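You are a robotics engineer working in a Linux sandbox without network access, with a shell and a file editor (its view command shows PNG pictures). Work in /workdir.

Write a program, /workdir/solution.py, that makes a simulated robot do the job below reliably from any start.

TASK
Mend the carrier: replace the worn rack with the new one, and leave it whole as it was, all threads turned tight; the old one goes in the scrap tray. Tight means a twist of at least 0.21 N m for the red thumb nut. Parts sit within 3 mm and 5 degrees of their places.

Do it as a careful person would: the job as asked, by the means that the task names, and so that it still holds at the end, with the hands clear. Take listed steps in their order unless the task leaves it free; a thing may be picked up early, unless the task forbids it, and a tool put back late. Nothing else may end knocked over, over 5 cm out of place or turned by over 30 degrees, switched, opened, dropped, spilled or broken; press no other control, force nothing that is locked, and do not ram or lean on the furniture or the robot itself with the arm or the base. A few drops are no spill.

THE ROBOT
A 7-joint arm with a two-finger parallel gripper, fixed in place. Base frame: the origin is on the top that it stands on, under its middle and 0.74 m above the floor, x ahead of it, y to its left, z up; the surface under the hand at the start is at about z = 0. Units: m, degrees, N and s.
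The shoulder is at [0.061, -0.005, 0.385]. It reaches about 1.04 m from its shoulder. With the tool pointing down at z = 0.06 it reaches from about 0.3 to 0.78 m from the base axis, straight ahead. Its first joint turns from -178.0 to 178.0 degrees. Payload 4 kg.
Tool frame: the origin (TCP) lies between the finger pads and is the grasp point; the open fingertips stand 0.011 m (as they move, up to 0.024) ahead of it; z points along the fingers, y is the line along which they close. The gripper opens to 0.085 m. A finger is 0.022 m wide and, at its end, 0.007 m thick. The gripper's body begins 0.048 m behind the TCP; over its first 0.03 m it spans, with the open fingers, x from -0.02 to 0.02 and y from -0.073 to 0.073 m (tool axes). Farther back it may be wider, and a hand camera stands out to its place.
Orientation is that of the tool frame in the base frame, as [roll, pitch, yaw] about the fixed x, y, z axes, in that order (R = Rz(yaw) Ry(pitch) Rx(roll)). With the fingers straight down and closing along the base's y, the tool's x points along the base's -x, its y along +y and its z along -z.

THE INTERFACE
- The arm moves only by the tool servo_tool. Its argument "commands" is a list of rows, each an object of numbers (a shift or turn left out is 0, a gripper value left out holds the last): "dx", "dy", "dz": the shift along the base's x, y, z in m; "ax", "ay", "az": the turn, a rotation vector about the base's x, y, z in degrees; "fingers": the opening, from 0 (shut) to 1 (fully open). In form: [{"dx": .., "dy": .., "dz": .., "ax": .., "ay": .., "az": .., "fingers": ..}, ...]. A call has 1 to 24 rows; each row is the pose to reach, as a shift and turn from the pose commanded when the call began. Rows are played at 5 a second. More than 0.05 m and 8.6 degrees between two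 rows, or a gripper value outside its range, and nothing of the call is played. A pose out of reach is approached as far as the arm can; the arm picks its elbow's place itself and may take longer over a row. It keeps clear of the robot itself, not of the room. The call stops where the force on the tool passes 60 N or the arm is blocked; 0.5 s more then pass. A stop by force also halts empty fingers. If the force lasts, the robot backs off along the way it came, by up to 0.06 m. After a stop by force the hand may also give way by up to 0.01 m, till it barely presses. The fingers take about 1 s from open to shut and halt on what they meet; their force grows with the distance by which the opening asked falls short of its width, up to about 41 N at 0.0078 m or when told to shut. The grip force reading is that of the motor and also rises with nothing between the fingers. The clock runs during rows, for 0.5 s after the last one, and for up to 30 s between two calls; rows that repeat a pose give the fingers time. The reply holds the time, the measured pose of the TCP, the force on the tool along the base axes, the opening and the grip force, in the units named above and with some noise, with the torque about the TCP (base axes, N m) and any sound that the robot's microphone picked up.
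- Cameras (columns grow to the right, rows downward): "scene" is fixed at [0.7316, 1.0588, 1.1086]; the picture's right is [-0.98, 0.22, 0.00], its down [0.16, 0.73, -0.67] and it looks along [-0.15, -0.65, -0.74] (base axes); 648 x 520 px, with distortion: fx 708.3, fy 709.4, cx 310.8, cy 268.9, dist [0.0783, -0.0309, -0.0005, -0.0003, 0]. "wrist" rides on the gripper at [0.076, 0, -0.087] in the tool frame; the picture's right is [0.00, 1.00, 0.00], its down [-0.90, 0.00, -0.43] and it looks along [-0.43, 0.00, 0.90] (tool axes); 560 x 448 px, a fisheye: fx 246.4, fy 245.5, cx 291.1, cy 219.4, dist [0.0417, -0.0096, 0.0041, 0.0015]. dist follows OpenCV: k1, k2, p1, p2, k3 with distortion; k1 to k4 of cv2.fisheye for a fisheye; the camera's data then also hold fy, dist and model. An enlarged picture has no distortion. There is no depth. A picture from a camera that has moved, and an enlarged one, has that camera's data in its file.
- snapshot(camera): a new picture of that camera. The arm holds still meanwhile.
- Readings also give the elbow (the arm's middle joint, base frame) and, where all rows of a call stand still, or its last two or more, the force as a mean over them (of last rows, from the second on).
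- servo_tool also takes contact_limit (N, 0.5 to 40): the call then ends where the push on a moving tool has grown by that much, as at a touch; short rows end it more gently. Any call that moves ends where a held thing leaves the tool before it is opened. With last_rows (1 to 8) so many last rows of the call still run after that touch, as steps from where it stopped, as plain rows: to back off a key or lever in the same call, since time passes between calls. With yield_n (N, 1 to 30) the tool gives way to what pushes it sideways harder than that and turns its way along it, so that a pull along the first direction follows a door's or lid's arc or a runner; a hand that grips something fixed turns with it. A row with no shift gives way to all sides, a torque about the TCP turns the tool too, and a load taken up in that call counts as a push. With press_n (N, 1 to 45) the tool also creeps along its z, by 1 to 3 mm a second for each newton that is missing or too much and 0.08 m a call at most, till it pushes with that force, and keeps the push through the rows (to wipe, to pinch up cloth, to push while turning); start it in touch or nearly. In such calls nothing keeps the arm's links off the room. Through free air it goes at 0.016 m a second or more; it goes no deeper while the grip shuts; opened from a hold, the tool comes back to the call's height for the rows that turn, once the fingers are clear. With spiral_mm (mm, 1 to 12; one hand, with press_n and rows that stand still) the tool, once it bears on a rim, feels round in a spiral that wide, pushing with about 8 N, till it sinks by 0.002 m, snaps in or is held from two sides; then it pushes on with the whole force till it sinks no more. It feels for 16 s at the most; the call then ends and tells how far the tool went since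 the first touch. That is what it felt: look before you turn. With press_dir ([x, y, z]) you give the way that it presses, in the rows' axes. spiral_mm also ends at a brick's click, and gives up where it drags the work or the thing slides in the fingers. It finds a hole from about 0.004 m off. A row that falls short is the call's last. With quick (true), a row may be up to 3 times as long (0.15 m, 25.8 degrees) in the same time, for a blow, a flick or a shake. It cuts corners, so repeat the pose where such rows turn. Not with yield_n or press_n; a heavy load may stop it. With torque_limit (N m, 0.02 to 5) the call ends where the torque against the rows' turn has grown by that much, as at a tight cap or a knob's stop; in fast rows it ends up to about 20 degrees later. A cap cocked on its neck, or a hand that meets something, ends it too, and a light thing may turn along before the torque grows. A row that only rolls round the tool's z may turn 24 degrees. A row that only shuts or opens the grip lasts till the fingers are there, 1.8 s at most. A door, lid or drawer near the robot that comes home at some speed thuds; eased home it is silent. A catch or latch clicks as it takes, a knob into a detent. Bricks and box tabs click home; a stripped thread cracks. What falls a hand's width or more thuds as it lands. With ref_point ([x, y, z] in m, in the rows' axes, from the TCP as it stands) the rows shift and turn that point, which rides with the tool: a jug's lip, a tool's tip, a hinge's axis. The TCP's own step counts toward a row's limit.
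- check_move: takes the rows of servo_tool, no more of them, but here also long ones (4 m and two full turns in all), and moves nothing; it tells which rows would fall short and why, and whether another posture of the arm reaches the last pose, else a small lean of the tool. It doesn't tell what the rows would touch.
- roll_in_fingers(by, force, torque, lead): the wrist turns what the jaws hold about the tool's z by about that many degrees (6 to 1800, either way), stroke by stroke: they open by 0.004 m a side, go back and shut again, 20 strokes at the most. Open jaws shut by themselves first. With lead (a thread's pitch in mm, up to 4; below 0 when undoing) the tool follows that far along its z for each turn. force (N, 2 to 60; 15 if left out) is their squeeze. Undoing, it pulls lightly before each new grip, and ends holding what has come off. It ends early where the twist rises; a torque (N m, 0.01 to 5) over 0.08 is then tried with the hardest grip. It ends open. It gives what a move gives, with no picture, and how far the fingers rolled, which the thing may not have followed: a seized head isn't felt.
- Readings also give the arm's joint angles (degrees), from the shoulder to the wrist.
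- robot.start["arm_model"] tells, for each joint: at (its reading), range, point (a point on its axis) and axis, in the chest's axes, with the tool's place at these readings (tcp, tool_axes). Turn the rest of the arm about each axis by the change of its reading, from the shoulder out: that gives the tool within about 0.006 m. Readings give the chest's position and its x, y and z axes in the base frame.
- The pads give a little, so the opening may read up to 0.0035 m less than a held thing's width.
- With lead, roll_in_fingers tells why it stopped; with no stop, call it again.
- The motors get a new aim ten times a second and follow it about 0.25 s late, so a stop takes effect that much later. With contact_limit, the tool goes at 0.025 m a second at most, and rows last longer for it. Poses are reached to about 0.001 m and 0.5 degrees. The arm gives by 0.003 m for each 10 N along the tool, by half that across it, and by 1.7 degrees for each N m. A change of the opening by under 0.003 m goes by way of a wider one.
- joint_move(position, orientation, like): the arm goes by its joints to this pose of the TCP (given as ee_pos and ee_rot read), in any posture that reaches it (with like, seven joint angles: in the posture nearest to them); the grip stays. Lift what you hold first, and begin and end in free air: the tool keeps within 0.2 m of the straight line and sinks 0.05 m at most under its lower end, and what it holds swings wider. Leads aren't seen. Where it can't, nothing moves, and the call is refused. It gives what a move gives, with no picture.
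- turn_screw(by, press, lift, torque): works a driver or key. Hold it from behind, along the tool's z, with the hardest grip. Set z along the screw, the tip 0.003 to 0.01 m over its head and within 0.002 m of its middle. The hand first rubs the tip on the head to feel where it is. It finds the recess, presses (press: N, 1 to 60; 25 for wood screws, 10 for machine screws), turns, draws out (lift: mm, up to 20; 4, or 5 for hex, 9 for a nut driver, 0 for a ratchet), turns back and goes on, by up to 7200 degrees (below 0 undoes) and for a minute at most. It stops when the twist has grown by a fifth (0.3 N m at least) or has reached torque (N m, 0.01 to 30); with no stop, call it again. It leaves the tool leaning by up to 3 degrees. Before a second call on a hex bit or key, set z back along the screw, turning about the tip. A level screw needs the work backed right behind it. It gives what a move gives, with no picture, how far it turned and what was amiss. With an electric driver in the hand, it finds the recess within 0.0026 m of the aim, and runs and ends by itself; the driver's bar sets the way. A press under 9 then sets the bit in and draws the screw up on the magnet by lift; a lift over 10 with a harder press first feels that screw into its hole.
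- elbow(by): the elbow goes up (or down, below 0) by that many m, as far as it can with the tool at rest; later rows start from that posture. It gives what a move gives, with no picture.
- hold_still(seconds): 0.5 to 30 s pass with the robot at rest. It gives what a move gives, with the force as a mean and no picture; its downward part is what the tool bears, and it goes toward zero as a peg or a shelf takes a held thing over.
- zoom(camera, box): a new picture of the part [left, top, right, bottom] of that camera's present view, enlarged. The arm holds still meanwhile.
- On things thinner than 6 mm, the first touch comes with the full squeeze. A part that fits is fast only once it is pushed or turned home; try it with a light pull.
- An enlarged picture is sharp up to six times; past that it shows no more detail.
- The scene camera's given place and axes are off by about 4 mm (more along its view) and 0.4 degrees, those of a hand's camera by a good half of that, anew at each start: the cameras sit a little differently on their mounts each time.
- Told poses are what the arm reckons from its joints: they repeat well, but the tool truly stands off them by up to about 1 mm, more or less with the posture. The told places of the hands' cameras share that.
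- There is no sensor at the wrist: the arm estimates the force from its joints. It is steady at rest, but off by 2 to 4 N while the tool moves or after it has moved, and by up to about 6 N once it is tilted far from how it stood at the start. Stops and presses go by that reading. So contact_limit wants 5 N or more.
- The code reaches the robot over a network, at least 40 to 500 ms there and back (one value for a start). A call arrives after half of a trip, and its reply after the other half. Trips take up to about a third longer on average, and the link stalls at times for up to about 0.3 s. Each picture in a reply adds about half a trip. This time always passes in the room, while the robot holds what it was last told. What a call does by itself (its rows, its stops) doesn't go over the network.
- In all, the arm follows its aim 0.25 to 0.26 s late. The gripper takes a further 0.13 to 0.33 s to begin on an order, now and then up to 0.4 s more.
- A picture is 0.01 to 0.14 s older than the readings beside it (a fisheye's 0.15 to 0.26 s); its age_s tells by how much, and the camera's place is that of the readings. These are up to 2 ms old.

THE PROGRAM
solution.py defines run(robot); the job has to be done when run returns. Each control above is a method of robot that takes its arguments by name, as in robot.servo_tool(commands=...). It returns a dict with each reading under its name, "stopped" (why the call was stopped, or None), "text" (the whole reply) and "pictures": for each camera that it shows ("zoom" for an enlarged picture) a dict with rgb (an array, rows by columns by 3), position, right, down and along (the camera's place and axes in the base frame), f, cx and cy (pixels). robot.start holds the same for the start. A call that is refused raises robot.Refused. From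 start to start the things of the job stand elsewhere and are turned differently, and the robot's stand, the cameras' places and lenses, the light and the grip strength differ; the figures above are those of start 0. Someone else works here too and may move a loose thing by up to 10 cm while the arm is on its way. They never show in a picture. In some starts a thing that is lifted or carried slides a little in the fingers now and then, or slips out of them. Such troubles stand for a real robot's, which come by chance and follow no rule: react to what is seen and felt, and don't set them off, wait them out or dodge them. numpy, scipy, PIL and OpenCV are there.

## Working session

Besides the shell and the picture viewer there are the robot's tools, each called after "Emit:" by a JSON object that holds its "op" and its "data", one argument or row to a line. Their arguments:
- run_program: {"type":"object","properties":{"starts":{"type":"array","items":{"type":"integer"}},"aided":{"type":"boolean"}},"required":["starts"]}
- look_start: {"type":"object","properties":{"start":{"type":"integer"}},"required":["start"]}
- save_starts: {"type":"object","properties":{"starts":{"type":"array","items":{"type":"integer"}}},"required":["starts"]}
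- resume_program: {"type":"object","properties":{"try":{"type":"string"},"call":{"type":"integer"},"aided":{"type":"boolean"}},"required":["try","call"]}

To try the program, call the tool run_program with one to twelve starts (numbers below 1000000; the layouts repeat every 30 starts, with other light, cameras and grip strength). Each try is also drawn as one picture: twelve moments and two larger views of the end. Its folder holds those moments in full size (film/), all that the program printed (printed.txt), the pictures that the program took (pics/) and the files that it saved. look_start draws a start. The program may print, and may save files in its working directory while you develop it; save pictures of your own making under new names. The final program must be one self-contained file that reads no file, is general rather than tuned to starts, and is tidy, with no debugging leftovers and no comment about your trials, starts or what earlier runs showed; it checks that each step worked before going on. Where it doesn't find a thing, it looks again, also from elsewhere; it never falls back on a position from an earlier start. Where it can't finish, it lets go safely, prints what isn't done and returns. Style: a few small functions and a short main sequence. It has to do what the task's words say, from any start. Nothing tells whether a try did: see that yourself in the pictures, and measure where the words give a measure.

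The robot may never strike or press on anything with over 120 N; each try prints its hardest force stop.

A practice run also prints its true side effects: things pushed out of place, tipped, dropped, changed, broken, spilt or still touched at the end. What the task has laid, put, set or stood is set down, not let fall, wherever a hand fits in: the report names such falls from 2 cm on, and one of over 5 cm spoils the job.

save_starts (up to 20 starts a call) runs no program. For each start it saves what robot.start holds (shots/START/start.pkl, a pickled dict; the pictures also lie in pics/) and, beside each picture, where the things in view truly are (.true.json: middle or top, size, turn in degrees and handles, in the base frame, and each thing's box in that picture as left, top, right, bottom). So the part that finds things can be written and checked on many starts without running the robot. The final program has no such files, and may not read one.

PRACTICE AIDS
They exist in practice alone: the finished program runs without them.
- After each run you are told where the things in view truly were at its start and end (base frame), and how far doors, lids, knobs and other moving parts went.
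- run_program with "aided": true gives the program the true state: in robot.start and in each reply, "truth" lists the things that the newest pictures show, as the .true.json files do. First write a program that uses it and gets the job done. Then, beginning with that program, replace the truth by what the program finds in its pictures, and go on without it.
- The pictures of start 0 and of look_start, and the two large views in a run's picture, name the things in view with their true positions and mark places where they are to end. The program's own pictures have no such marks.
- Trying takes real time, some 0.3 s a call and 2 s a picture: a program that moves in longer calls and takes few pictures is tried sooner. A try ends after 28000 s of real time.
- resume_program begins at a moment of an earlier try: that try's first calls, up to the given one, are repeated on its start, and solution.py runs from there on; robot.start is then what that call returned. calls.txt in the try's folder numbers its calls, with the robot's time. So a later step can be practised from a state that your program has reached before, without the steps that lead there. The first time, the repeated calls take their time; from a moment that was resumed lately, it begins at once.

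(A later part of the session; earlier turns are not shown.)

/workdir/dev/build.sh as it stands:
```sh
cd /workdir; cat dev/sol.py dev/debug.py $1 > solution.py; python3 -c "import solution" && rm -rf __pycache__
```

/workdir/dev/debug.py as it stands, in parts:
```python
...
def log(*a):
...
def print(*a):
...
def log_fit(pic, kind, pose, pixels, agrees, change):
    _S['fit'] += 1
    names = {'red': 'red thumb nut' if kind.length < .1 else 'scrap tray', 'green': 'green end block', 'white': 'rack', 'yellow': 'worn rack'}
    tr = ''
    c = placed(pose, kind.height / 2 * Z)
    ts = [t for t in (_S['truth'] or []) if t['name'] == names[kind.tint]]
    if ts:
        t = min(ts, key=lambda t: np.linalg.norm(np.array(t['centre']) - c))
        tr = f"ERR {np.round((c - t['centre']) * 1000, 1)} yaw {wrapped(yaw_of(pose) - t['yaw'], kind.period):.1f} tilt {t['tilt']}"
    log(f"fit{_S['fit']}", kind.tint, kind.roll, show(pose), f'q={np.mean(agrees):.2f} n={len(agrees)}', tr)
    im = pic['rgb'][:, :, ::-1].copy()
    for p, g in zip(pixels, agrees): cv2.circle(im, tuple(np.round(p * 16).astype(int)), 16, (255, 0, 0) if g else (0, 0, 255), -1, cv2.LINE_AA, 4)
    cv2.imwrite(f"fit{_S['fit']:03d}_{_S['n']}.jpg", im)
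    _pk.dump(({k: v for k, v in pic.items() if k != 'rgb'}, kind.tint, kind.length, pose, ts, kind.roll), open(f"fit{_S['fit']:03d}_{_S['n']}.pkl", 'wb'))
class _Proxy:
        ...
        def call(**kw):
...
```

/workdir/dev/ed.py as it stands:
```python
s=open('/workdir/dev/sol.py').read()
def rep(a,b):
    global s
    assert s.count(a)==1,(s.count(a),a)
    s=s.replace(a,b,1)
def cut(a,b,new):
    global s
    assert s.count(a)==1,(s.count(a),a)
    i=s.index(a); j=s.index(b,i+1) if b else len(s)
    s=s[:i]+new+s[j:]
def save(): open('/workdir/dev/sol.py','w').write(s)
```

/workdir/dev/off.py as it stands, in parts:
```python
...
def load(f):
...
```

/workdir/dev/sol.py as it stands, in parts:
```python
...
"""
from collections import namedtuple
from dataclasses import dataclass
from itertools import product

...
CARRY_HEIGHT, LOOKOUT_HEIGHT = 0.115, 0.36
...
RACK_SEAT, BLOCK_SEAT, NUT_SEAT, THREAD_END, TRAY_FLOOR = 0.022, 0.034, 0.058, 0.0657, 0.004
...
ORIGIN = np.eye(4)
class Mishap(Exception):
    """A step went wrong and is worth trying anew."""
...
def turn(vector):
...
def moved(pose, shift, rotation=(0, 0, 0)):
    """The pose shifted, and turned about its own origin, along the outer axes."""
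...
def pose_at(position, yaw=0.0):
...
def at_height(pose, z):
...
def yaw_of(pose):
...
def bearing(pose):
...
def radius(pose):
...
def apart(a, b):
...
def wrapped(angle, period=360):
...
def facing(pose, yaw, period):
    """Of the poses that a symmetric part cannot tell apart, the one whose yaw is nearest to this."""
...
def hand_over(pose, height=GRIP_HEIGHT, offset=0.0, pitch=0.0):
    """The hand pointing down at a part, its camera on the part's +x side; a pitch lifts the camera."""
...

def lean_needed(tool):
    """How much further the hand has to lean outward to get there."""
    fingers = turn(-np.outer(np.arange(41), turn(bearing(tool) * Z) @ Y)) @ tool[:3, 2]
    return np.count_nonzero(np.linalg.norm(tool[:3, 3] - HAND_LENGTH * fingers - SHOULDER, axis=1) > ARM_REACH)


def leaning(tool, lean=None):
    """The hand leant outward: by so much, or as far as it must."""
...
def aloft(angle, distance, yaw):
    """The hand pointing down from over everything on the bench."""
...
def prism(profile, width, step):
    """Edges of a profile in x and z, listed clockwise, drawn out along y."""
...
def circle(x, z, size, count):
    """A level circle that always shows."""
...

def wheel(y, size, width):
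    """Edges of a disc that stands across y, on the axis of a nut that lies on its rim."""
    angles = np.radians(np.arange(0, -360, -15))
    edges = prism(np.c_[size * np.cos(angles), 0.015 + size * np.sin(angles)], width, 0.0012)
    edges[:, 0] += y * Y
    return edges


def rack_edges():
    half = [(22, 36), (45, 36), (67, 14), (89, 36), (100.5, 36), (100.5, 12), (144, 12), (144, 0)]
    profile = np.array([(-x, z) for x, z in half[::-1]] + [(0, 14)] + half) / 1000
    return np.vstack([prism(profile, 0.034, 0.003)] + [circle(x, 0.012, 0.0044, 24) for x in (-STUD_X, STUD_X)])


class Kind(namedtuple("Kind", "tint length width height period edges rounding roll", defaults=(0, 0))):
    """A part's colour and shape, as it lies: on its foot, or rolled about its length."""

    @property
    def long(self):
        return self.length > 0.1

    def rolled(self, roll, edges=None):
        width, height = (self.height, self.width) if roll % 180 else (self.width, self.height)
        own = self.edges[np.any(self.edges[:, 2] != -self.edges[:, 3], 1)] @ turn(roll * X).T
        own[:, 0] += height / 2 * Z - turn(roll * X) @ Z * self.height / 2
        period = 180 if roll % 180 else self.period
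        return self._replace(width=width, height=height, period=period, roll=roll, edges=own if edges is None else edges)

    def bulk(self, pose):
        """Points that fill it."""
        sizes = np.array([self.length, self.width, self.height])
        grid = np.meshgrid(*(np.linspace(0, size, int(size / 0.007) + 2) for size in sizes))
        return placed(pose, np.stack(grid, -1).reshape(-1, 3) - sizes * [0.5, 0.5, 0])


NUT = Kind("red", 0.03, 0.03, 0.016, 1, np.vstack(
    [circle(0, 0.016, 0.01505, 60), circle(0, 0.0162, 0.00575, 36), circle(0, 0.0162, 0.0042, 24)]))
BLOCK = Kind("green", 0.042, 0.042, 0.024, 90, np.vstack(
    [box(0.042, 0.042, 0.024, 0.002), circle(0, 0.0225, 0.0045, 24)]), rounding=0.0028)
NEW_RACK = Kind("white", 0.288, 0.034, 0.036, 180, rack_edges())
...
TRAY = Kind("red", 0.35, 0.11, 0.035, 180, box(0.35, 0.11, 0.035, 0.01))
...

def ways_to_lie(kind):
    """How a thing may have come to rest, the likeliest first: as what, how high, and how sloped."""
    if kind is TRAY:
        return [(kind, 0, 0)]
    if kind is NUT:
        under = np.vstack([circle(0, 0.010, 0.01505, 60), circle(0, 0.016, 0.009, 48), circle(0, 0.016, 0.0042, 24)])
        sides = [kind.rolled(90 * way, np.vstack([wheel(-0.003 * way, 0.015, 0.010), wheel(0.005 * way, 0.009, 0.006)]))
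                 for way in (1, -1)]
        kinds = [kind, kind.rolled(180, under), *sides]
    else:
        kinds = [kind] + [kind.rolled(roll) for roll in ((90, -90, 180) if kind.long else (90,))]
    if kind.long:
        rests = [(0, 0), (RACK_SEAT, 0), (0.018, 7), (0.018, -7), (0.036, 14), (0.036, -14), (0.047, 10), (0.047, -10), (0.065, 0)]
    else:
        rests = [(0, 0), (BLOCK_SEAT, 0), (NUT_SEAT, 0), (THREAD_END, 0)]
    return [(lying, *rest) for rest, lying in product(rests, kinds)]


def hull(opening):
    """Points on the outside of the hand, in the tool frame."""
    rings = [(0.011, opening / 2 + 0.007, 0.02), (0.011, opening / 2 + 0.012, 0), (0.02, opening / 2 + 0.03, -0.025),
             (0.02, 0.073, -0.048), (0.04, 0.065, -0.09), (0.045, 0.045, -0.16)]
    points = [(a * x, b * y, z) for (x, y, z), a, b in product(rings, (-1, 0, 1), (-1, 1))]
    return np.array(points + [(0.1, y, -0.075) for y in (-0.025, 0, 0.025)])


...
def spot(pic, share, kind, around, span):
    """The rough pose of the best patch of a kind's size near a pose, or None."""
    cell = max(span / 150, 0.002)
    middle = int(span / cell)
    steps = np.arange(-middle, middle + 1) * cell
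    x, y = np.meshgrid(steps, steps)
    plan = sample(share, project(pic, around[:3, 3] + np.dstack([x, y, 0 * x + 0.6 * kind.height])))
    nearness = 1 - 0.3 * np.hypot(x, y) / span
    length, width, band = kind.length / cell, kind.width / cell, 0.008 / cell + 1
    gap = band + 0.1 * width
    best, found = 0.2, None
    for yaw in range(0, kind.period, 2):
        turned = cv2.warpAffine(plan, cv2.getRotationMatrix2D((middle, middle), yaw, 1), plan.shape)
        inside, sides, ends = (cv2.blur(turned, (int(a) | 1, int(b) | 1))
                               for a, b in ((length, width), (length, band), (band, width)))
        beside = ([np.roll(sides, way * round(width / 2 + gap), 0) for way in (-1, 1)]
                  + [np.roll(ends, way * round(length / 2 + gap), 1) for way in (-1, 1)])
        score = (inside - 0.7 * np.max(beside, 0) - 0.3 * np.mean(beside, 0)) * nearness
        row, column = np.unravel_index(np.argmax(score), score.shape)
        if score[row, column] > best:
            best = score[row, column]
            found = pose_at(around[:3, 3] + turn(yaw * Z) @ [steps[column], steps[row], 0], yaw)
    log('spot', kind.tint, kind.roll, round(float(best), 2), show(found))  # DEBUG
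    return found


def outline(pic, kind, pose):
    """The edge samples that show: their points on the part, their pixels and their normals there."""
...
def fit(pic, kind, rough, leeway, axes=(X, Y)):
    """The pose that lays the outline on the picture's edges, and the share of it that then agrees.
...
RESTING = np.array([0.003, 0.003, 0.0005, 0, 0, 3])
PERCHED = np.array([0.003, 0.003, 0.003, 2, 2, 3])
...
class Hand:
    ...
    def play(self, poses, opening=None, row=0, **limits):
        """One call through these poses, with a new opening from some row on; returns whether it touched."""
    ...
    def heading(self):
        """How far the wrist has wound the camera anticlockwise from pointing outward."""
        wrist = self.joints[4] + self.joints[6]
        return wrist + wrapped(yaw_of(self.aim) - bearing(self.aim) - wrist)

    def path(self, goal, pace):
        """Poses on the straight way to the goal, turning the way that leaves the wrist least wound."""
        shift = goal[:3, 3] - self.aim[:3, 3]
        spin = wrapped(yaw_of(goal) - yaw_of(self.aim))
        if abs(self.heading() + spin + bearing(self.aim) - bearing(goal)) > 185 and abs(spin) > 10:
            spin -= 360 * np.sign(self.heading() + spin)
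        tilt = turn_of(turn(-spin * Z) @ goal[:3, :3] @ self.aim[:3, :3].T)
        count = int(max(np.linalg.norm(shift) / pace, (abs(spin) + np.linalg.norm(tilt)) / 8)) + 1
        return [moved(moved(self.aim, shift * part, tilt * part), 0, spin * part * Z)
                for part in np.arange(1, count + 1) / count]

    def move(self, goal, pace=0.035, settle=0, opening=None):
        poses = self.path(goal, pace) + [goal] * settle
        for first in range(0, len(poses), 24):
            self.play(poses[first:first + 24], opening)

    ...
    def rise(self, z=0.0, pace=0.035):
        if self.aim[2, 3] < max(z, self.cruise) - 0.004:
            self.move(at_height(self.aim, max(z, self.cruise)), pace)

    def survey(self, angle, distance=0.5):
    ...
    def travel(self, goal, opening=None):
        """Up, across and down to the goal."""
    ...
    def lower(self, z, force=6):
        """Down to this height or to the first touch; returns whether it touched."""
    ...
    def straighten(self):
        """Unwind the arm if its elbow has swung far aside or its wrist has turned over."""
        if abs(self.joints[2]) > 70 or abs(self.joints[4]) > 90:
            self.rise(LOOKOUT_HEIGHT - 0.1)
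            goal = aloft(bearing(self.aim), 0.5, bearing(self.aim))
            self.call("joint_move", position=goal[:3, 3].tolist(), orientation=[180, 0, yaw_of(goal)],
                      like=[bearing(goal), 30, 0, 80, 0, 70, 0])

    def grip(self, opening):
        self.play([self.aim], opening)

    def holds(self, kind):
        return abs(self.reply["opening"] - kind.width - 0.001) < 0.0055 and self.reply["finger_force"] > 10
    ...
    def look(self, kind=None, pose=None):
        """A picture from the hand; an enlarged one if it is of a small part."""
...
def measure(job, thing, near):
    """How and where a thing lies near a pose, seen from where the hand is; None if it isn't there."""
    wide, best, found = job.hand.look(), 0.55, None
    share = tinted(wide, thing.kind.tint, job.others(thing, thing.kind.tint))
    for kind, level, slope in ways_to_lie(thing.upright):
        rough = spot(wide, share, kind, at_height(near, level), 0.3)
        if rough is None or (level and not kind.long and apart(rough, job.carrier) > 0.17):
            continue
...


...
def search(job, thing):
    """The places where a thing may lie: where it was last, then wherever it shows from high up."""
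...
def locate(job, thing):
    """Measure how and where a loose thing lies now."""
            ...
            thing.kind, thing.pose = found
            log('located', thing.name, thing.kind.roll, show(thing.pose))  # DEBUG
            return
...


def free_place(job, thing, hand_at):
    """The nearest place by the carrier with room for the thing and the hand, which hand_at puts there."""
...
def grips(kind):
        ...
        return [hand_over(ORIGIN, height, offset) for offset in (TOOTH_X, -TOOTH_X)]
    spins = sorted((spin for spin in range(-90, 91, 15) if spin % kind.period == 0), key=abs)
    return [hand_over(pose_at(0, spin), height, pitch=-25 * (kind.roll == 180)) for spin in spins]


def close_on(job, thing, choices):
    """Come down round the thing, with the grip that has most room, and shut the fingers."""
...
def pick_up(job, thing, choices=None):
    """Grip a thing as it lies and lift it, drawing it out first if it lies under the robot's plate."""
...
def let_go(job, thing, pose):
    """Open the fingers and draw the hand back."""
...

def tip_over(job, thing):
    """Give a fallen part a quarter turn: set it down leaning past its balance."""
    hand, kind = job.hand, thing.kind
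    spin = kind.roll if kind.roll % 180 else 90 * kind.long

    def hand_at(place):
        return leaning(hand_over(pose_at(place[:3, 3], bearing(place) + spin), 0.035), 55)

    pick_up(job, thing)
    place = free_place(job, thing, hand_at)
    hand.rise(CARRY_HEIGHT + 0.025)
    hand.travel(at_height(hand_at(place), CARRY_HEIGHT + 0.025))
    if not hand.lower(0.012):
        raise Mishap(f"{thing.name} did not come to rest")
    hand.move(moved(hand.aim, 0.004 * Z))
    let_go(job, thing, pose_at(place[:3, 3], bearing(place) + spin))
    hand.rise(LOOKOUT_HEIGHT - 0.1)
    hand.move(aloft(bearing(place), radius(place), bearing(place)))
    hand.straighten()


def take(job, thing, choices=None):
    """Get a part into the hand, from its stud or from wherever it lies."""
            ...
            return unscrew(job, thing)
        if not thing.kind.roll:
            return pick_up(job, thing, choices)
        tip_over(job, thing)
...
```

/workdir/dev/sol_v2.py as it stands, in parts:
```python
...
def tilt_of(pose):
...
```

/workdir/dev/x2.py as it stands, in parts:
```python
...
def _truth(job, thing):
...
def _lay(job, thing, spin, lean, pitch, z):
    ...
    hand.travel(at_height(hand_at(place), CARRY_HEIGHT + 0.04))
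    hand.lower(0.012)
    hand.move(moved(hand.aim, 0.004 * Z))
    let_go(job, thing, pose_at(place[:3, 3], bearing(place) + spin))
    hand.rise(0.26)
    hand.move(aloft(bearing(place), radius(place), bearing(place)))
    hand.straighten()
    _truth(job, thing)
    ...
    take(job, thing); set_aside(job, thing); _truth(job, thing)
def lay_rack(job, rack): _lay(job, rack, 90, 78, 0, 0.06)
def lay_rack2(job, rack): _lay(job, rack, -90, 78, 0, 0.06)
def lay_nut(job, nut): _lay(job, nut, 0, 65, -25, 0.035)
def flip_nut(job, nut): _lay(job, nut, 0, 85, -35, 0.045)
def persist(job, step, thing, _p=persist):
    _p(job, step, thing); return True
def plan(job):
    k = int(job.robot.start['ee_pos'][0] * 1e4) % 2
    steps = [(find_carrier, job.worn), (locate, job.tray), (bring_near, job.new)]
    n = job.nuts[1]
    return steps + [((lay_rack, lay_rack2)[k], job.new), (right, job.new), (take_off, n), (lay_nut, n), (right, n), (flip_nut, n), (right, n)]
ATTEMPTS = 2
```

```bash
cd /workdir && cat > /tmp/e2.py <<'EOF'
exec(open('/workdir/dev/ed.py').read())
rep('from collections import namedtuple\n','from collections import namedtuple\nfrom contextlib import suppress\n')
rep('''def lean_needed(tool):''','''def tilt_of(tool):
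    """The least turn that takes fingers that point down to where these point."""
    return np.degrees(np.cross(-Z, tool[:3, 2])) / np.sinc(np.arccos(min(-tool[2, 2], 1)) / np.pi)


def plumb(tool):
    return moved(tool, 0, -tilt_of(tool))


def lean_needed(tool):''')
cut('def wheel(y, size, width):','def rack_edges','''def disc(size, foot, top):
    angles = np.radians(np.arange(0, -360, -15))
    edges = prism(size * np.c_[np.cos(angles), np.sin(angles)], top - foot, 0.0012) @ turn(90 * X).T
    edges[:, 0] += (foot + top) / 2 * Z
    return edges


''')
cut('class Kind(namedtuple','    def bulk(self','''class Kind(namedtuple("Kind", "tint length width height period edges rounding roll pitch", defaults=(0, 0, 0))):
    """A part's colour and shape as it lies: on its foot, or tipped about its x or y."""

    @property
    def long(self):
        return self.length > 0.1

    def tipped(self, period, roll=0, pitch=0, edges=None):
        if edges is None:
            edges = self.edges[np.any(self.edges[:, 2] != -self.edges[:, 3], 1)]
        edges = edges @ turn([roll, pitch, 0]).T
        low, high = edges[:, 0].min(0), edges[:, 0].max(0)
        edges[:, 0] -= low + (high - low) * [0.5, 0.5, 0]
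        return Kind(self.tint, *(high - low), period, edges, self.rounding, roll, pitch)

''')
cut('def ways_to_lie(kind):','def hull(','''def ways_to_lie(kind):
    """How a thing may have come to rest, the likeliest first: as what, how high, and with what turns to try."""
    level = [(0, 0, 0)]
    if kind is TRAY:
        return [(kind, 0, level)]
    if kind.long:
        kinds = [kind] + [kind.tipped(180, roll) for roll in (90, -90, 180)]
        rests = [(0, 0), (RACK_SEAT, 0), (0.018, 7), (0.036, 14), (0.047, 10), (0.065, 0)]
        return [(lying, z, {(0, slope, 0), (0, -slope, 0)}) for (z, slope), lying in product(rests, kinds)]
    if kind is NUT:
        knurl, all_round = disc(0.015, 0.006, 0.016), [(0, 0, yaw) for yaw in range(0, 360, 20)]
        underside = [circle(0, 0.006, 0.015, 60), circle(0, 0, 0.009, 48), circle(0, 0, 0.0042, 24)]
        kinds = [(kind, level), (kind.tipped(360, pitch=47, edges=np.vstack([knurl, kind.edges])), all_round),
                 (kind.tipped(360, pitch=90, edges=np.vstack([knurl, disc(0.009, 0, 0.006)])), all_round),
                 (kind.tipped(1, pitch=180, edges=np.vstack([knurl, *underside])), level)]
    else:
        kinds = [(kind, level), (kind.tipped(180, 90), level)]
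    return [(lying, z, turns) for z, (lying, turns) in product((0, BLOCK_SEAT, NUT_SEAT, THREAD_END), kinds)]


''')
rep('for yaw in range(0, kind.period, 2):','for yaw in range(0, min(kind.period, 180), 2):')
rep("log('spot', kind.tint, kind.roll,","log('spot', kind.tint, kind.roll, kind.pitch,")
rep("log('located', thing.name, thing.kind.roll,","log('located', thing.name, thing.kind.roll, thing.kind.pitch,")
rep('wrapped(yaw_of(self.aim) - bearing(self.aim) - wrist)','wrapped(yaw_of(plumb(self.aim)) - bearing(self.aim) - wrist)')
cut('        shift = goal[:3, 3] - self.aim[:3, 3]\n','    def move(self','''        start, shift = plumb(self.aim), (goal - self.aim)[:3, 3]
        spin, tilt = wrapped(yaw_of(plumb(goal)) - yaw_of(start)), tilt_of(goal) - tilt_of(self.aim)
        if abs(self.heading() + spin + bearing(start) - bearing(goal)) > 185 and abs(spin) > 10:
            spin -= 360 * np.sign(self.heading() + spin)
        count = int(max(np.linalg.norm(shift) / pace, (abs(spin) + np.linalg.norm(tilt)) / 8)) + 1
        return [moved(moved(start, shift * part, spin * part * Z), 0, tilt_of(self.aim) + tilt * part)
                for part in np.arange(1, count + 1) / count]

''')
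rep('''            self.move(at_height(self.aim, max(z, self.cruise)), pace)
''','''            self.move(leaning(at_height(self.aim, max(z, self.cruise))), pace)
''')
cut('        """Unwind the arm if','    def grip(self','''        """Unwind the arm if its elbow has swung far aside or its wrist has turned over."""
        if abs(self.joints[2]) > 70 or abs(self.joints[4]) > 90:
            with suppress(Mishap):
                self.rise(LOOKOUT_HEIGHT - 0.06)
            if self.pose[2, 3] < CARRY_HEIGHT + 0.03:
                raise Mishap("the arm is wound up and cannot rise")
            goal = aloft(bearing(self.aim), 0.5, bearing(self.aim))
            self.call("joint_move", position=goal[:3, 3].tolist(), orientation=[180, 0, yaw_of(goal)],
                      like=[bearing(goal), 30, 0, 80, 0, 70, 0])

''')
cut('    for kind, level, slope in ways_to_lie','    return found\n\n\ndef inspect','''    for kind, level, turns in ways_to_lie(thing.upright):
        rough = spot(wide, share, kind, at_height(near, level), 0.3)
        if rough is None or (level and not kind.long and apart(rough, job.carrier) > 0.17):
            continue
        rough = facing(rough, bearing(rough) if kind.long else yaw_of(job.carrier), kind.period)
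        pic = wide if kind.long else job.hand.look(kind, rough)
        for attitude in turns:
            pose, agreement = fit(pic, kind, rough @ moved(ORIGIN, 0, attitude), PERCHED if level else RESTING)
            if agreement > best:
                best, found = agreement, (kind, pose if level else at_height(pose, 0))
        if best > (0.72 if kind.long else 0.82):
            break
''')
cut('    spins = sorted((spin for','def close_on','''    spins = sorted((spin for spin in range(-165, 181, 15) if spin % kind.period == 0), key=abs)
    return [hand_over(pose_at(0, spin), height, pitch=-25 * (kind.pitch >= 90)) for spin in spins]


''')
cut('def tip_over(job, thing):','def take(job','''def tip_over(job, thing):
    """Turn a fallen part toward its foot: set it down leaning past its balance."""
    hand, spin = job.hand, np.clip(thing.kind.roll, -90, 90)

    def hand_at(place, z=0.03):
        return leaning(hand_over(pose_at(place[:3, 3], bearing(place) + spin), z), 55)

    pick_up(job, thing)
    place = free_place(job, thing, hand_at)
    hand.cruise += 0.025
    hand.travel(hand_at(place, 0.06))
    if not hand.lower(0.012, 12) or hand.pose[2, 3] > 0.048:
        raise Mishap(f"{thing.name} did not come to rest")
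    hand.move(moved(hand.aim, 0.002 * Z))
    let_go(job, thing, pose_at(place[:3, 3], bearing(place) + spin))
    hand.rise(CARRY_HEIGHT + 0.025)
    hand.move(plumb(hand.aim))
    hand.straighten()


''')
rep('        if not thing.kind.roll:\n','        if thing.kind is thing.upright:\n')
save()
EOF
python3 /tmp/e2.py && sed -i 's/kind.tint, kind.roll, show(pose)/kind.tint, kind.roll, kind.pitch, show(pose)/' dev/debug.py && cat > /tmp/t1.py <<'EOF'
exec(open('/workdir/dev/off.py').read())
import time
W=ways_to_lie(NUT)[:4]
for k,_,_ in W: print(k.pitch, np.round(np.array([k.length,k.width,k.height])*1000,1), len(k.edges))
for k,_,_ in ways_to_lie(NEW_RACK)[:4]+ways_to_lie(BLOCK)[:2]: print(k.roll, np.round(np.array([k.length,k.width,k.height])*1000,1), len(k.edges))
fs=['013_start4/fit017_129','013_start4/fit021_153','013_start4/fit025_161','013_start2/fit020_138','013_start2/fit026_164']
import re
for s in (8,14):
    L=[l for l in open(f'runs/013_start{s}/log.txt') if 'tilt 47' in l and ' red 0 ' in l][:3]
    fs+=[f"013_start{s}/fit{int(re.search(r'fit(\d+)',l)[1]):03d}_{l.split()[0][1:]}" for l in L]
L=[l for l in open(f'runs/013_start8/log.txt') if 'tilt 0' in l and ' red 0 ' in l and 'ERR' in l][-2:]
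fs+=[f"013_start8/fit{int(re.search(r'fit(\d+)',l)[1]):03d}_{l.split()[0][1:]}" for l in L]
for f in fs:
    pic,tint,length,pose,ts=load('runs/'+f+'.pkl')
    t=min(ts,key=lambda t:np.linalg.norm(np.array(t['centre'])-pose[:3,3]))
    out=[]; t0=time.time()
    for k,z,turns in W:
        r=sorted([(q,p) for p,q in (fit(pic,k,at_height(pose,0)@moved(ORIGIN,0,a),RESTING) for a in turns)],key=lambda x:-x[0])
        q,p=r[0]
        out.append(f"{k.pitch}: {q:.2f} yaw {yaw_of(p):.0f} err {(p[:2,3]-t['centre'][:2])*1000}")
    print(f,t['tilt'],t['yaw'],' | '.join(out),round(time.time()-t0,1))
EOF
python3 /tmp/t1.py
```

```text
0 [30. 30. 16.] 120
47 [27.7 30.1 28.7] 384
90 [16. 30. 30.] 408
180 [30. 30. 16.] 396
0 [288.  34.  36.] 598
90 [288.  36.  34.] 550
-90 [288.  36.  34.] 550
180 [288.  34.  36.] 550
0 [42. 42. 24.] 228
90 [42. 24. 42.] 204
013_start4/fit017_129 90 122.0 0: 0.21 yaw 45 err [-2.95 -2.03] | 47: 0.37 yaw -148 err [-0.7  -0.55] | 90: 0.74 yaw -148 err [0.52 0.22] | 180: 0.21 yaw 31 err [-5.13 -6.01] 4.9
013_start4/fit021_153 47 -121.0 0: 0.24 yaw 45 err [ 3.74 -1.19] | 47: 0.92 yaw 28 err [2.5  0.34] | 90: 0.38 yaw 51 err [ 0.51 -3.22] | 180: 0.32 yaw 24 err [1.93 3.84] 5.2
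013_start4/fit025_161 47 -121.0 0: 0.31 yaw 45 err [3.35 1.35] | 47: 0.96 yaw 27 err [2.92 1.12] | 90: 0.34 yaw 43 err [-0.54 -2.16] | 180: 0.32 yaw 53 err [2.89 0.95] 4.3
013_start2/fit020_138 180 20.0 0: 0.50 yaw 44 err [0.13 0.29] | 47: 0.50 yaw 29 err [-1.74 -0.77] | 90: 0.37 yaw 35 err [-2.24 -1.49] | 180: 0.85 yaw 33 err [0.61 0.55] 4.5
013_start2/fit026_164 180 -66.0 0: 0.53 yaw 43 err [0.27 0.96] | 47: 0.43 yaw 43 err [-1.07 -0.35] | 90: 0.36 yaw 38 err [-2.41 -1.18] | 180: 0.92 yaw 46 err [0.6  1.27] 4.8
013_start8/fit066_191 47 77.0 0: 0.24 yaw -0 err [ 1.92 -4.05] | 47: 0.87 yaw 4 err [ 1.92 -0.38] | 90: 0.35 yaw -159 err [ 3.06 -0.94] | 180: 0.29 yaw -5 err [2.88 3.97] 4.0
013_start8/fit070_199 47 77.0 0: 0.35 yaw 0 err [3.33 0.09] | 47: 0.90 yaw 3 err [ 2.27 -0.03] | 90: 0.31 yaw 17 err [-0.77 -1.27] | 180: 0.43 yaw -3 err [3.72 0.07] 3.1
013_start8/fit078_230 47 77.0 0: 0.27 yaw -0 err [ 2.1  -3.96] | 47: 0.86 yaw 4 err [ 2.03 -0.01] | 90: 0.35 yaw -159 err [ 3.22 -0.52] | 180: 0.28 yaw -16 err [2.78 1.24] 3.3
013_start14/fit034_177 47 50.0 0: 0.28 yaw 45 err [3.37 0.61] | 47: 0.86 yaw 20 err [ 2.76 -1.31] | 90: 0.40 yaw 42 err [ 0.2  -4.38] | 180: 0.28 yaw 38 err [2.48 3.99] 3.2
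013_start14/fit038_185 47 50.0 0: 0.35 yaw 45 err [ 2.39 -0.03] | 47: 0.95 yaw 19 err [ 1.9  -0.27] | 90: 0.30 yaw 43 err [-2.34 -3.97] | 180: 0.39 yaw 45 err [-0.1  -1.02] 3.0
013_start14/fit042_193 47 50.0 0: 0.17 yaw 45 err [  72.95 -210.64] | 47: 0.32 yaw 136 err [  67.58 -224.55] | 90: 0.45 yaw 126 err [  66.16 -218.88] | 180: 0.17 yaw 45 err [  66.7  -218.25] 3.4
013_start8/fit122_370 0 0.0 0: 0.25 yaw 10 err [  7.05 288.18] | 47: 0.32 yaw -66 err [  4.74 295.03] | 90: 0.38 yaw 100 err [  4.24 294.55] | 180: 0.23 yaw 9 err [  4.79 296.33] 4.1
013_start8/fit134_409 0 0.0 0: 0.21 yaw 6 err [  8.93 288.25] | 47: 0.32 yaw -77 err [  1.1  294.17] | 90: 0.41 yaw -90 err [  3.94 288.27] | 180: 0.24 yaw 6 err [  3.25 296.21] 4.5
```

```bash
cd /workdir && cat > /tmp/e3.py <<'EOF'
s=open('/workdir/dev/x2.py').read()
s=s.replace('''    hand.rise(0.26)
    hand.move(aloft(bearing(place), radius(place), bearing(place)))
''','''    hand.rise(0.14)
    hand.move(plumb(hand.aim))
''').replace("hand.lower(0.012)","hand.lower(0.012, 12)")
a=s.index('def lay_rack(job'); b=s.index('def lay_nut')
s=s[:a]+'''def lay_rack(job, rack):
    hand = job.hand
    for lean in (20, 35, 45, 28):
        locate(job, rack)
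        if rack.kind is not rack.upright: break
        pick_up(job, rack)
        k = 1 - 2 * (int(job.robot.start['ee_pos'][0] * 1e4) % 2)
        place = pose_at([0.5, 0.45, 0], 45 + 90 * k) if abs(wrapped(yaw_of(job.carrier), 180)) > 10 else pose_at([0.6, 0.02, 0], 90 * k)
        tool = leaning(hand_over(place, 0.13), lean)
        hand.travel(tool)
        hand.play([moved(tool, 0.02 * i * turn(bearing(place) * Z) @ X) for i in (0, 0, 0, 1, 2, 3)], 0.085)
        rack.pose, job.held = place, None
        hand.move(plumb(hand.aim)); hand.straighten()
        _truth(job, rack)
'''+s[b:]
s=s.replace('((lay_rack, lay_rack2)[k], job.new)','(lay_rack, job.new)')
open('/workdir/dev/x2.py','w').write(s)
EOF
python3 /tmp/e3.py; sh dev/build.sh dev/x2.py
```

```text
(no output)
```

Emit:
{"op": "run_program", "data": {
  "starts": [4,8,14,2],
  "aided": true
}}

```text
start 4: the program ran to its end; ended at 588 s after 296 calls; force stops 1, the hardest at 62 N; side effects: none; picture: runs/014_start4/film.png
truly, at the start (base frame, m): rack middle [0.621, 0.371, 0.018], turned -23.0 degrees; green end block middle [0.486, 0.281, 0.046], turned -135.0 degrees; green end block middle [0.313, 0.108, 0.046], turned -135.0 degrees; red thumb nut middle [0.486, 0.281, 0.066], turned -135.0 degrees; red thumb nut middle [0.313, 0.108, 0.066], turned -135.0 degrees; worn rack middle [0.4, 0.194, 0.04], turned -135.0 degrees; mend scrap top [0.283, -0.099, 0.004], turned -135.0 degrees; leaflet middle [0.626, -0.058, 0.133], turned -146.0 degrees
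truly, at the end (base frame, m): rack middle [0.477, 0.4, 0.018], turned -135.0 degrees; green end block middle [0.486, 0.281, 0.046], turned -135.0 degrees; green end block middle [0.313, 0.108, 0.046], turned -135.0 degrees; red thumb nut middle [0.604, 0.329, 0.008], turned -172.0 degrees; red thumb nut middle [0.313, 0.108, 0.066], turned -135.0 degrees; worn rack middle [0.4, 0.194, 0.04], turned -135.0 degrees; mend scrap top [0.283, -0.099, 0.004], turned -135.0 degrees; leaflet middle [0.626, -0.058, 0.133], turned -146.0 degrees
[42 76s] Amiss: stopped in row 4: the arm was blocked; the commanded pose is now the measured one
[44 79s] Amiss: stopped in row 2: the held thing left the tool; the commanded pose is now the measured one
[169 355s] Amiss: stopped in row 9: the force on the tool passed its limit at 62 N (the readings are from after the stop); the commanded pose is now the measured one
[189 399s] Amiss: the fingers missed the far nut
[296 588s] The carrier is mended.

start 8: the program ran to its end; ended at 494 s after 268 calls; force stops 0; side effects: none; picture: runs/014_start8/film.png
truly, at the start (base frame, m): rack middle [0.119, 0.361, 0.018], turned 164.0 degrees; green end block middle [0.308, 0.245, 0.046], turned 0.0 degrees; green end block middle [0.553, 0.245, 0.046], turned 0.0 degrees; red thumb nut middle [0.308, 0.245, 0.066], turned 0.0 degrees; red thumb nut middle [0.553, 0.245, 0.066], turned 0.0 degrees; worn rack middle [0.43, 0.245, 0.04], turned 0.0 degrees; mend scrap top [0.72, 0.37, 0.004], turned 0.0 degrees
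truly, at the end (base frame, m): rack middle [0.59, -0.006, 0.018], turned 0.0 degrees; green end block middle [0.553, 0.245, 0.046], turned 0.0 degrees; red thumb nut middle [0.69, 0.154, 0.008], turned -144.0 degrees; worn rack middle [0.43, 0.245, 0.04], turned 0.0 degrees; mend scrap top [0.72, 0.37, 0.004], turned 0.0 degrees; scrap tray middle [0.72, 0.37, 0.018], turned 0.0 degrees
[268 494s] The carrier is mended.

start 14: the program ran to its end; ended at 593 s after 259 calls; force stops 0; side effects: none; picture: runs/014_start14/film.png
truly, at the start (base frame, m): rack middle [0.806, 0.28, 0.018], turned -65.0 degrees; green end block middle [0.628, 0.281, 0.046], turned -135.0 degrees; green end block middle [0.454, 0.108, 0.046], turned -135.0 degrees; red thumb nut middle [0.628, 0.281, 0.066], turned -135.0 degrees; red thumb nut middle [0.454, 0.108, 0.066], turned -135.0 degrees; worn rack middle [0.541, 0.194, 0.04], turned -135.0 degrees; mend scrap top [0.424, -0.099, 0.004], turned -135.0 degrees; scrap tray middle [0.424, -0.099, 0.018], turned -135.0 degrees; leaflet middle [0.753, -0.103, 0.133], turned -133.0 degrees
truly, at the end (base frame, m): rack middle [0.491, 0.413, 0.018], turned 45.0 degrees; green end block middle [0.628, 0.281, 0.046], turned -135.0 degrees; green end block middle [0.454, 0.108, 0.046], turned -135.0 degrees; red thumb nut middle [0.69, 0.187, 0.008], turned 128.0 degrees; red thumb nut middle [0.454, 0.108, 0.066], turned -135.0 degrees; worn rack middle [0.541, 0.194, 0.04], turned -135.0 degrees; mend scrap top [0.424, -0.099, 0.004], turned -135.0 degrees; leaflet middle [0.753, -0.103, 0.133], turned -133.0 degrees; scrap tray middle [0.424, -0.099, 0.018], turned -135.0 degrees
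[259 593s] The carrier is mended.

start 2: the program ran to its end; ended at 528 s after 273 calls; force stops 0; side effects: mend nut1 is still touched; picture: runs/014_start2/film.png
truly, at the start (base frame, m): rack middle [0.64, 0.216, 0.018], turned 37.0 degrees; green end block middle [0.522, 0.316, 0.046], turned -135.0 degrees; green end block middle [0.348, 0.143, 0.046], turned -135.0 degrees; red thumb nut middle [0.522, 0.316, 0.066], turned -135.0 degrees; red thumb nut middle [0.348, 0.143, 0.066], turned -135.0 degrees; worn rack middle [0.435, 0.23, 0.04], turned -135.0 degrees; mend scrap top [0.318, -0.064, 0.004], turned -135.0 degrees
truly, at the end (base frame, m): rack middle [0.553, 0.449, 0.017], turned 53.0 degrees; green end block middle [0.521, 0.316, 0.046], turned -134.0 degrees; green end block middle [0.348, 0.143, 0.046], turned -135.0 degrees; red thumb nut middle [0.657, 0.376, 0.188], turned 118.0 degrees; red thumb nut middle [0.348, 0.143, 0.066], turned -135.0 degrees; worn rack middle [0.435, 0.229, 0.04], turned -135.0 degrees; mend scrap top [0.318, -0.064, 0.004], turned -135.0 degrees; leaflet middle [0.695, 0.001, 0.133], turned -138.0 degrees
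[72 118s] Amiss: the fingers missed the new rack
[118 202s] Amiss: stopped in row 5: the arm was blocked; the commanded pose is now the measured one
[119 203s] Amiss: stopped in row 1: the held thing left the tool; the commanded pose is now the measured one
[199 398s] Amiss: the far nut did not come to rest
[201 403s] Amiss: a pose was out of reach
[223 441s] Amiss: the fingers missed the far nut
[242 471s] Amiss: the fingers missed the far nut
[255 495s] Amiss: the fingers missed the far nut
[272 526s] Amiss: the far nut did not come to rest
[273 528s] The carrier is mended.
```

```bash
cd /workdir && for s in 4 8 14 2; do echo == $s; grep -n "PRINT\|TRUTH\|located\|STEP" runs/014_start$s/log.txt | cut -d: -f2- | sed 's/, (\[0.[34][0-9]*, 0.[12][0-9]*, 0.066\], [-0-9.]*, 0)//; s/|0.00,0.00,/|/' | cut -c1-120 | sed -n '6,42p'; done
```

```text
== 4
[31 55s] STEP lay_rack the new rack 0
[33 57s] located the new rack 0 0 (622.1,371.0,0.0|-22.86)
[42 76s] PRINT Amiss: stopped in row 4: the arm was blocked; the commanded pose is now the measured one
[44 79s] PRINT Amiss: stopped in row 2: the held thing left the tool; the commanded pose is now the measured one
[44 79s] STEP right the new rack 0
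[46 83s] located the new rack 0 0 (488.3,428.2,0.0|-37.34)
[59 106s] TRUTH [([0.477, 0.4, 0.018], -135.0, 0)]
[59 106s] STEP take_off the far nut 0
[95 224s] STEP lay_nut the far nut 0
[98 226s] located the far nut 0 0 (561.3,342.5,0.0|45.92)
[114 260s] TRUTH [([0.659, 0.302, 0.012], -77.0, 47)]
[114 260s] STEP right the far nut 0
[122 268s] located the far nut 0 47 (659.8,304.7,0.0|71.58)
[141 303s] located the far nut 0 0 (627.2,347.7,0.0|45.00)
[154 323s] TRUTH [([0.618, 0.343, 0.008], -124.0, 0)]
[154 323s] STEP flip_nut the far nut 0
[157 326s] located the far nut 0 0 (617.8,343.6,0.0|45.28)
[169 355s] PRINT Amiss: stopped in row 9: the force on the tool passed its limit at 62 N (the readings are from after th
[169 355s] STEP flip_nut the far nut 1
[182 377s] located the far nut 0 47 (797.8,415.6,0.0|-86.50)
[189 399s] PRINT Amiss: the fingers missed the far nut
[189 399s] STEP right the far nut 0
[197 410s] located the far nut 0 90 (799.6,414.8,0.0|-91.51)
[219 450s] located the far nut 0 180 (606.6,344.2,0.0|36.76)
[241 488s] located the far nut 0 90 (633.9,349.6,0.0|45.80)
[263 526s] located the far nut 0 180 (597.0,330.1,0.0|45.38)
[282 566s] located the far nut 0 0 (609.9,336.4,0.0|45.00)
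[295 586s] TRUTH [([0.604, 0.329, 0.008], -172.0, 0)]
[296 588s] PRINT The carrier is mended.
== 8
[32 67s] STEP lay_rack the new rack 0
[34 69s] located the new rack 0 0 (117.0,359.7,0.0|164.44)
[45 90s] TRUTH [([0.618, 0.057, 0.018], -93.0, 0)]
[50 99s] located the new rack 0 0 (617.1,57.9,0.0|86.80)
[61 120s] TRUTH [([0.593, 0.047, 0.017], 104.0, 90)]
[63 121s] located the new rack 90 0 (593.1,46.3,0.0|-76.46)
[63 121s] STEP right the new rack 0
[65 124s] located the new rack 90 0 (593.2,46.5,0.0|-76.49)
[87 162s] located the new rack 0 0 (630.6,-23.5,0.0|-87.70)
[100 180s] TRUTH [([0.59, -0.006, 0.018], 0.0, 0)]
[100 180s] STEP take_off the far nut 0
[136 291s] STEP lay_nut the far nut 0
[139 293s] located the far nut 0 0 (649.2,233.8,0.0|0.00)
[155 326s] TRUTH [([0.308, 0.245, 0.066], 0.0, 0), ([0.709, 0.158, 0.014], -78.0, 90)]
[155 326s] STEP right the far nut 0
[175 349s] located the far nut 0 90 (707.7,157.9,0.0|-167.92)
[195 386s] located the far nut 0 0 (699.2,158.1,0.0|-0.00)
[208 402s] TRUTH [([0.69, 0.154, 0.008], -175.0, 0)]
[208 402s] STEP flip_nut the far nut 0
[211 404s] located the far nut 0 0 (689.8,154.3,0.0|0.00)
[227 438s] TRUTH [([0.308, 0.245, 0.066], 0.0, 0), ([0.747, 0.165, 0.012], -172.0, 47)]
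[227 438s] STEP right the far nut 0
[235 444s] located the far nut 0 47 (749.2,164.3,0.0|-23.54)
[254 476s] located the far nut 0 0 (702.9,156.0,0.0|-0.00)
[267 493s] TRUTH [([0.69, 0.154, 0.008], -144.0, 0)]
[268 494s] PRINT The carrier is mended.
== 14
[44 89s] STEP lay_rack the new rack 0
[46 92s] located the new rack 0 0 (733.6,229.0,0.0|44.57)
[56 113s] TRUTH [([0.527, 0.443, 0.018], -50.0, 0)]
[58 116s] located the new rack 0 0 (528.4,442.1,0.0|130.16)
[69 146s] TRUTH [([0.46, 0.463, 0.017], 141.0, 90)]
[74 168s] located the new rack 90 0 (459.9,462.5,0.0|-39.25)
[74 168s] STEP right the new rack 0
[77 177s] located the new rack 90 0 (461.6,462.8,1.1|0.18,-0.10,-39.29)
[99 229s] located the new rack 0 0 (490.7,448.3,0.0|-39.85)
[112 254s] TRUTH [([0.491, 0.413, 0.018], 45.0, 0)]
[112 254s] STEP take_off the far nut 0
[148 384s] STEP lay_nut the far nut 0
[151 387s] located the far nut 0 0 (661.7,156.9,0.0|45.00)
[167 427s] TRUTH [([0.692, 0.158, 0.008], -96.0, 0)]
[167 427s] STEP right the far nut 0
[173 433s] located the far nut 0 0 (692.3,156.8,0.0|44.99)
[186 456s] TRUTH [([0.662, 0.159, 0.008], -97.0, 0)]
[186 456s] STEP flip_nut the far nut 0
[189 459s] located the far nut 0 0 (661.9,157.7,0.0|45.00)
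[205 498s] TRUTH [([0.708, 0.213, 0.014], 94.0, 90)]
[205 498s] STEP right the far nut 0
[226 524s] located the far nut 0 90 (708.8,212.0,0.0|3.98)
[245 567s] located the far nut 0 0 (698.4,189.3,0.0|44.99)
[258 590s] TRUTH [([0.69, 0.187, 0.008], 128.0, 0)]
[259 593s] PRINT The carrier is mended.
== 2
[32 49s] STEP lay_rack the new rack 0
[34 50s] located the new rack 0 0 (640.6,218.0,0.0|37.09)
[44 68s] TRUTH [([0.544, 0.44, 0.018], 133.0, 0)]
[49 77s] located the new rack 0 0 (545.7,440.8,0.0|-47.02)
[61 100s] TRUTH [([0.567, 0.467, 0.018], -20.0, 0)]
[66 108s] located the new rack 0 0 (568.2,468.4,0.0|-20.34)
[72 118s] PRINT Amiss: the fingers missed the new rack
[73 120s] STEP lay_rack the new rack 1
[77 124s] located the new rack 0 0 (595.9,385.0,0.0|-21.23)
[88 144s] TRUTH [([0.53, 0.435, 0.018], 140.0, 0)]
[92 152s] located the new rack 0 0 (532.5,435.8,0.0|-40.29)
[103 173s] TRUTH [([0.483, 0.461, 0.017], -43.0, 90)]
[105 175s] located the new rack 90 0 (482.1,462.4,0.0|-42.59)
[105 175s] STEP right the new rack 0
[108 182s] located the new rack 90 0 (484.0,462.5,0.0|-42.57)
[118 202s] PRINT Amiss: stopped in row 5: the arm was blocked; the commanded pose is now the measured one
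[119 203s] PRINT Amiss: stopped in row 1: the held thing left the tool; the commanded pose is now the measured one
[119 203s] STEP take_off the far nut 0
[156 323s] STEP lay_nut the far nut 0
[159 325s] located the far nut 0 0 (597.8,378.1,0.0|45.00)
[175 357s] TRUTH [([0.6, 0.387, 0.014], -58.0, 90)]
[175 357s] STEP right the far nut 0
[187 369s] located the far nut 0 90 (600.2,386.5,0.0|-147.98)
[199 398s] PRINT Amiss: the far nut did not come to rest
[201 403s] PRINT Amiss: a pose was out of reach
[201 403s] STEP flip_nut the far nut 0
[216 424s] located the far nut 0 180 (637.1,393.4,0.0|51.16)
[223 441s] PRINT Amiss: the fingers missed the far nut
[230 447s] located the far nut 0 180 (640.8,406.8,0.0|45.62)
[230 447s] STEP flip_nut the far nut 1
[236 454s] located the far nut 0 180 (640.8,407.0,0.0|47.58)
[242 471s] PRINT Amiss: the fingers missed the far nut
[242 471s] STEP right the far nut 0
[249 477s] located the far nut 0 180 (643.2,419.4,0.0|46.80)
[255 495s] PRINT Amiss: the fingers missed the far nut
[256 496s] STEP right the far nut 1
[262 500s] located the far nut 0 180 (650.0,416.8,0.0|40.41)
```

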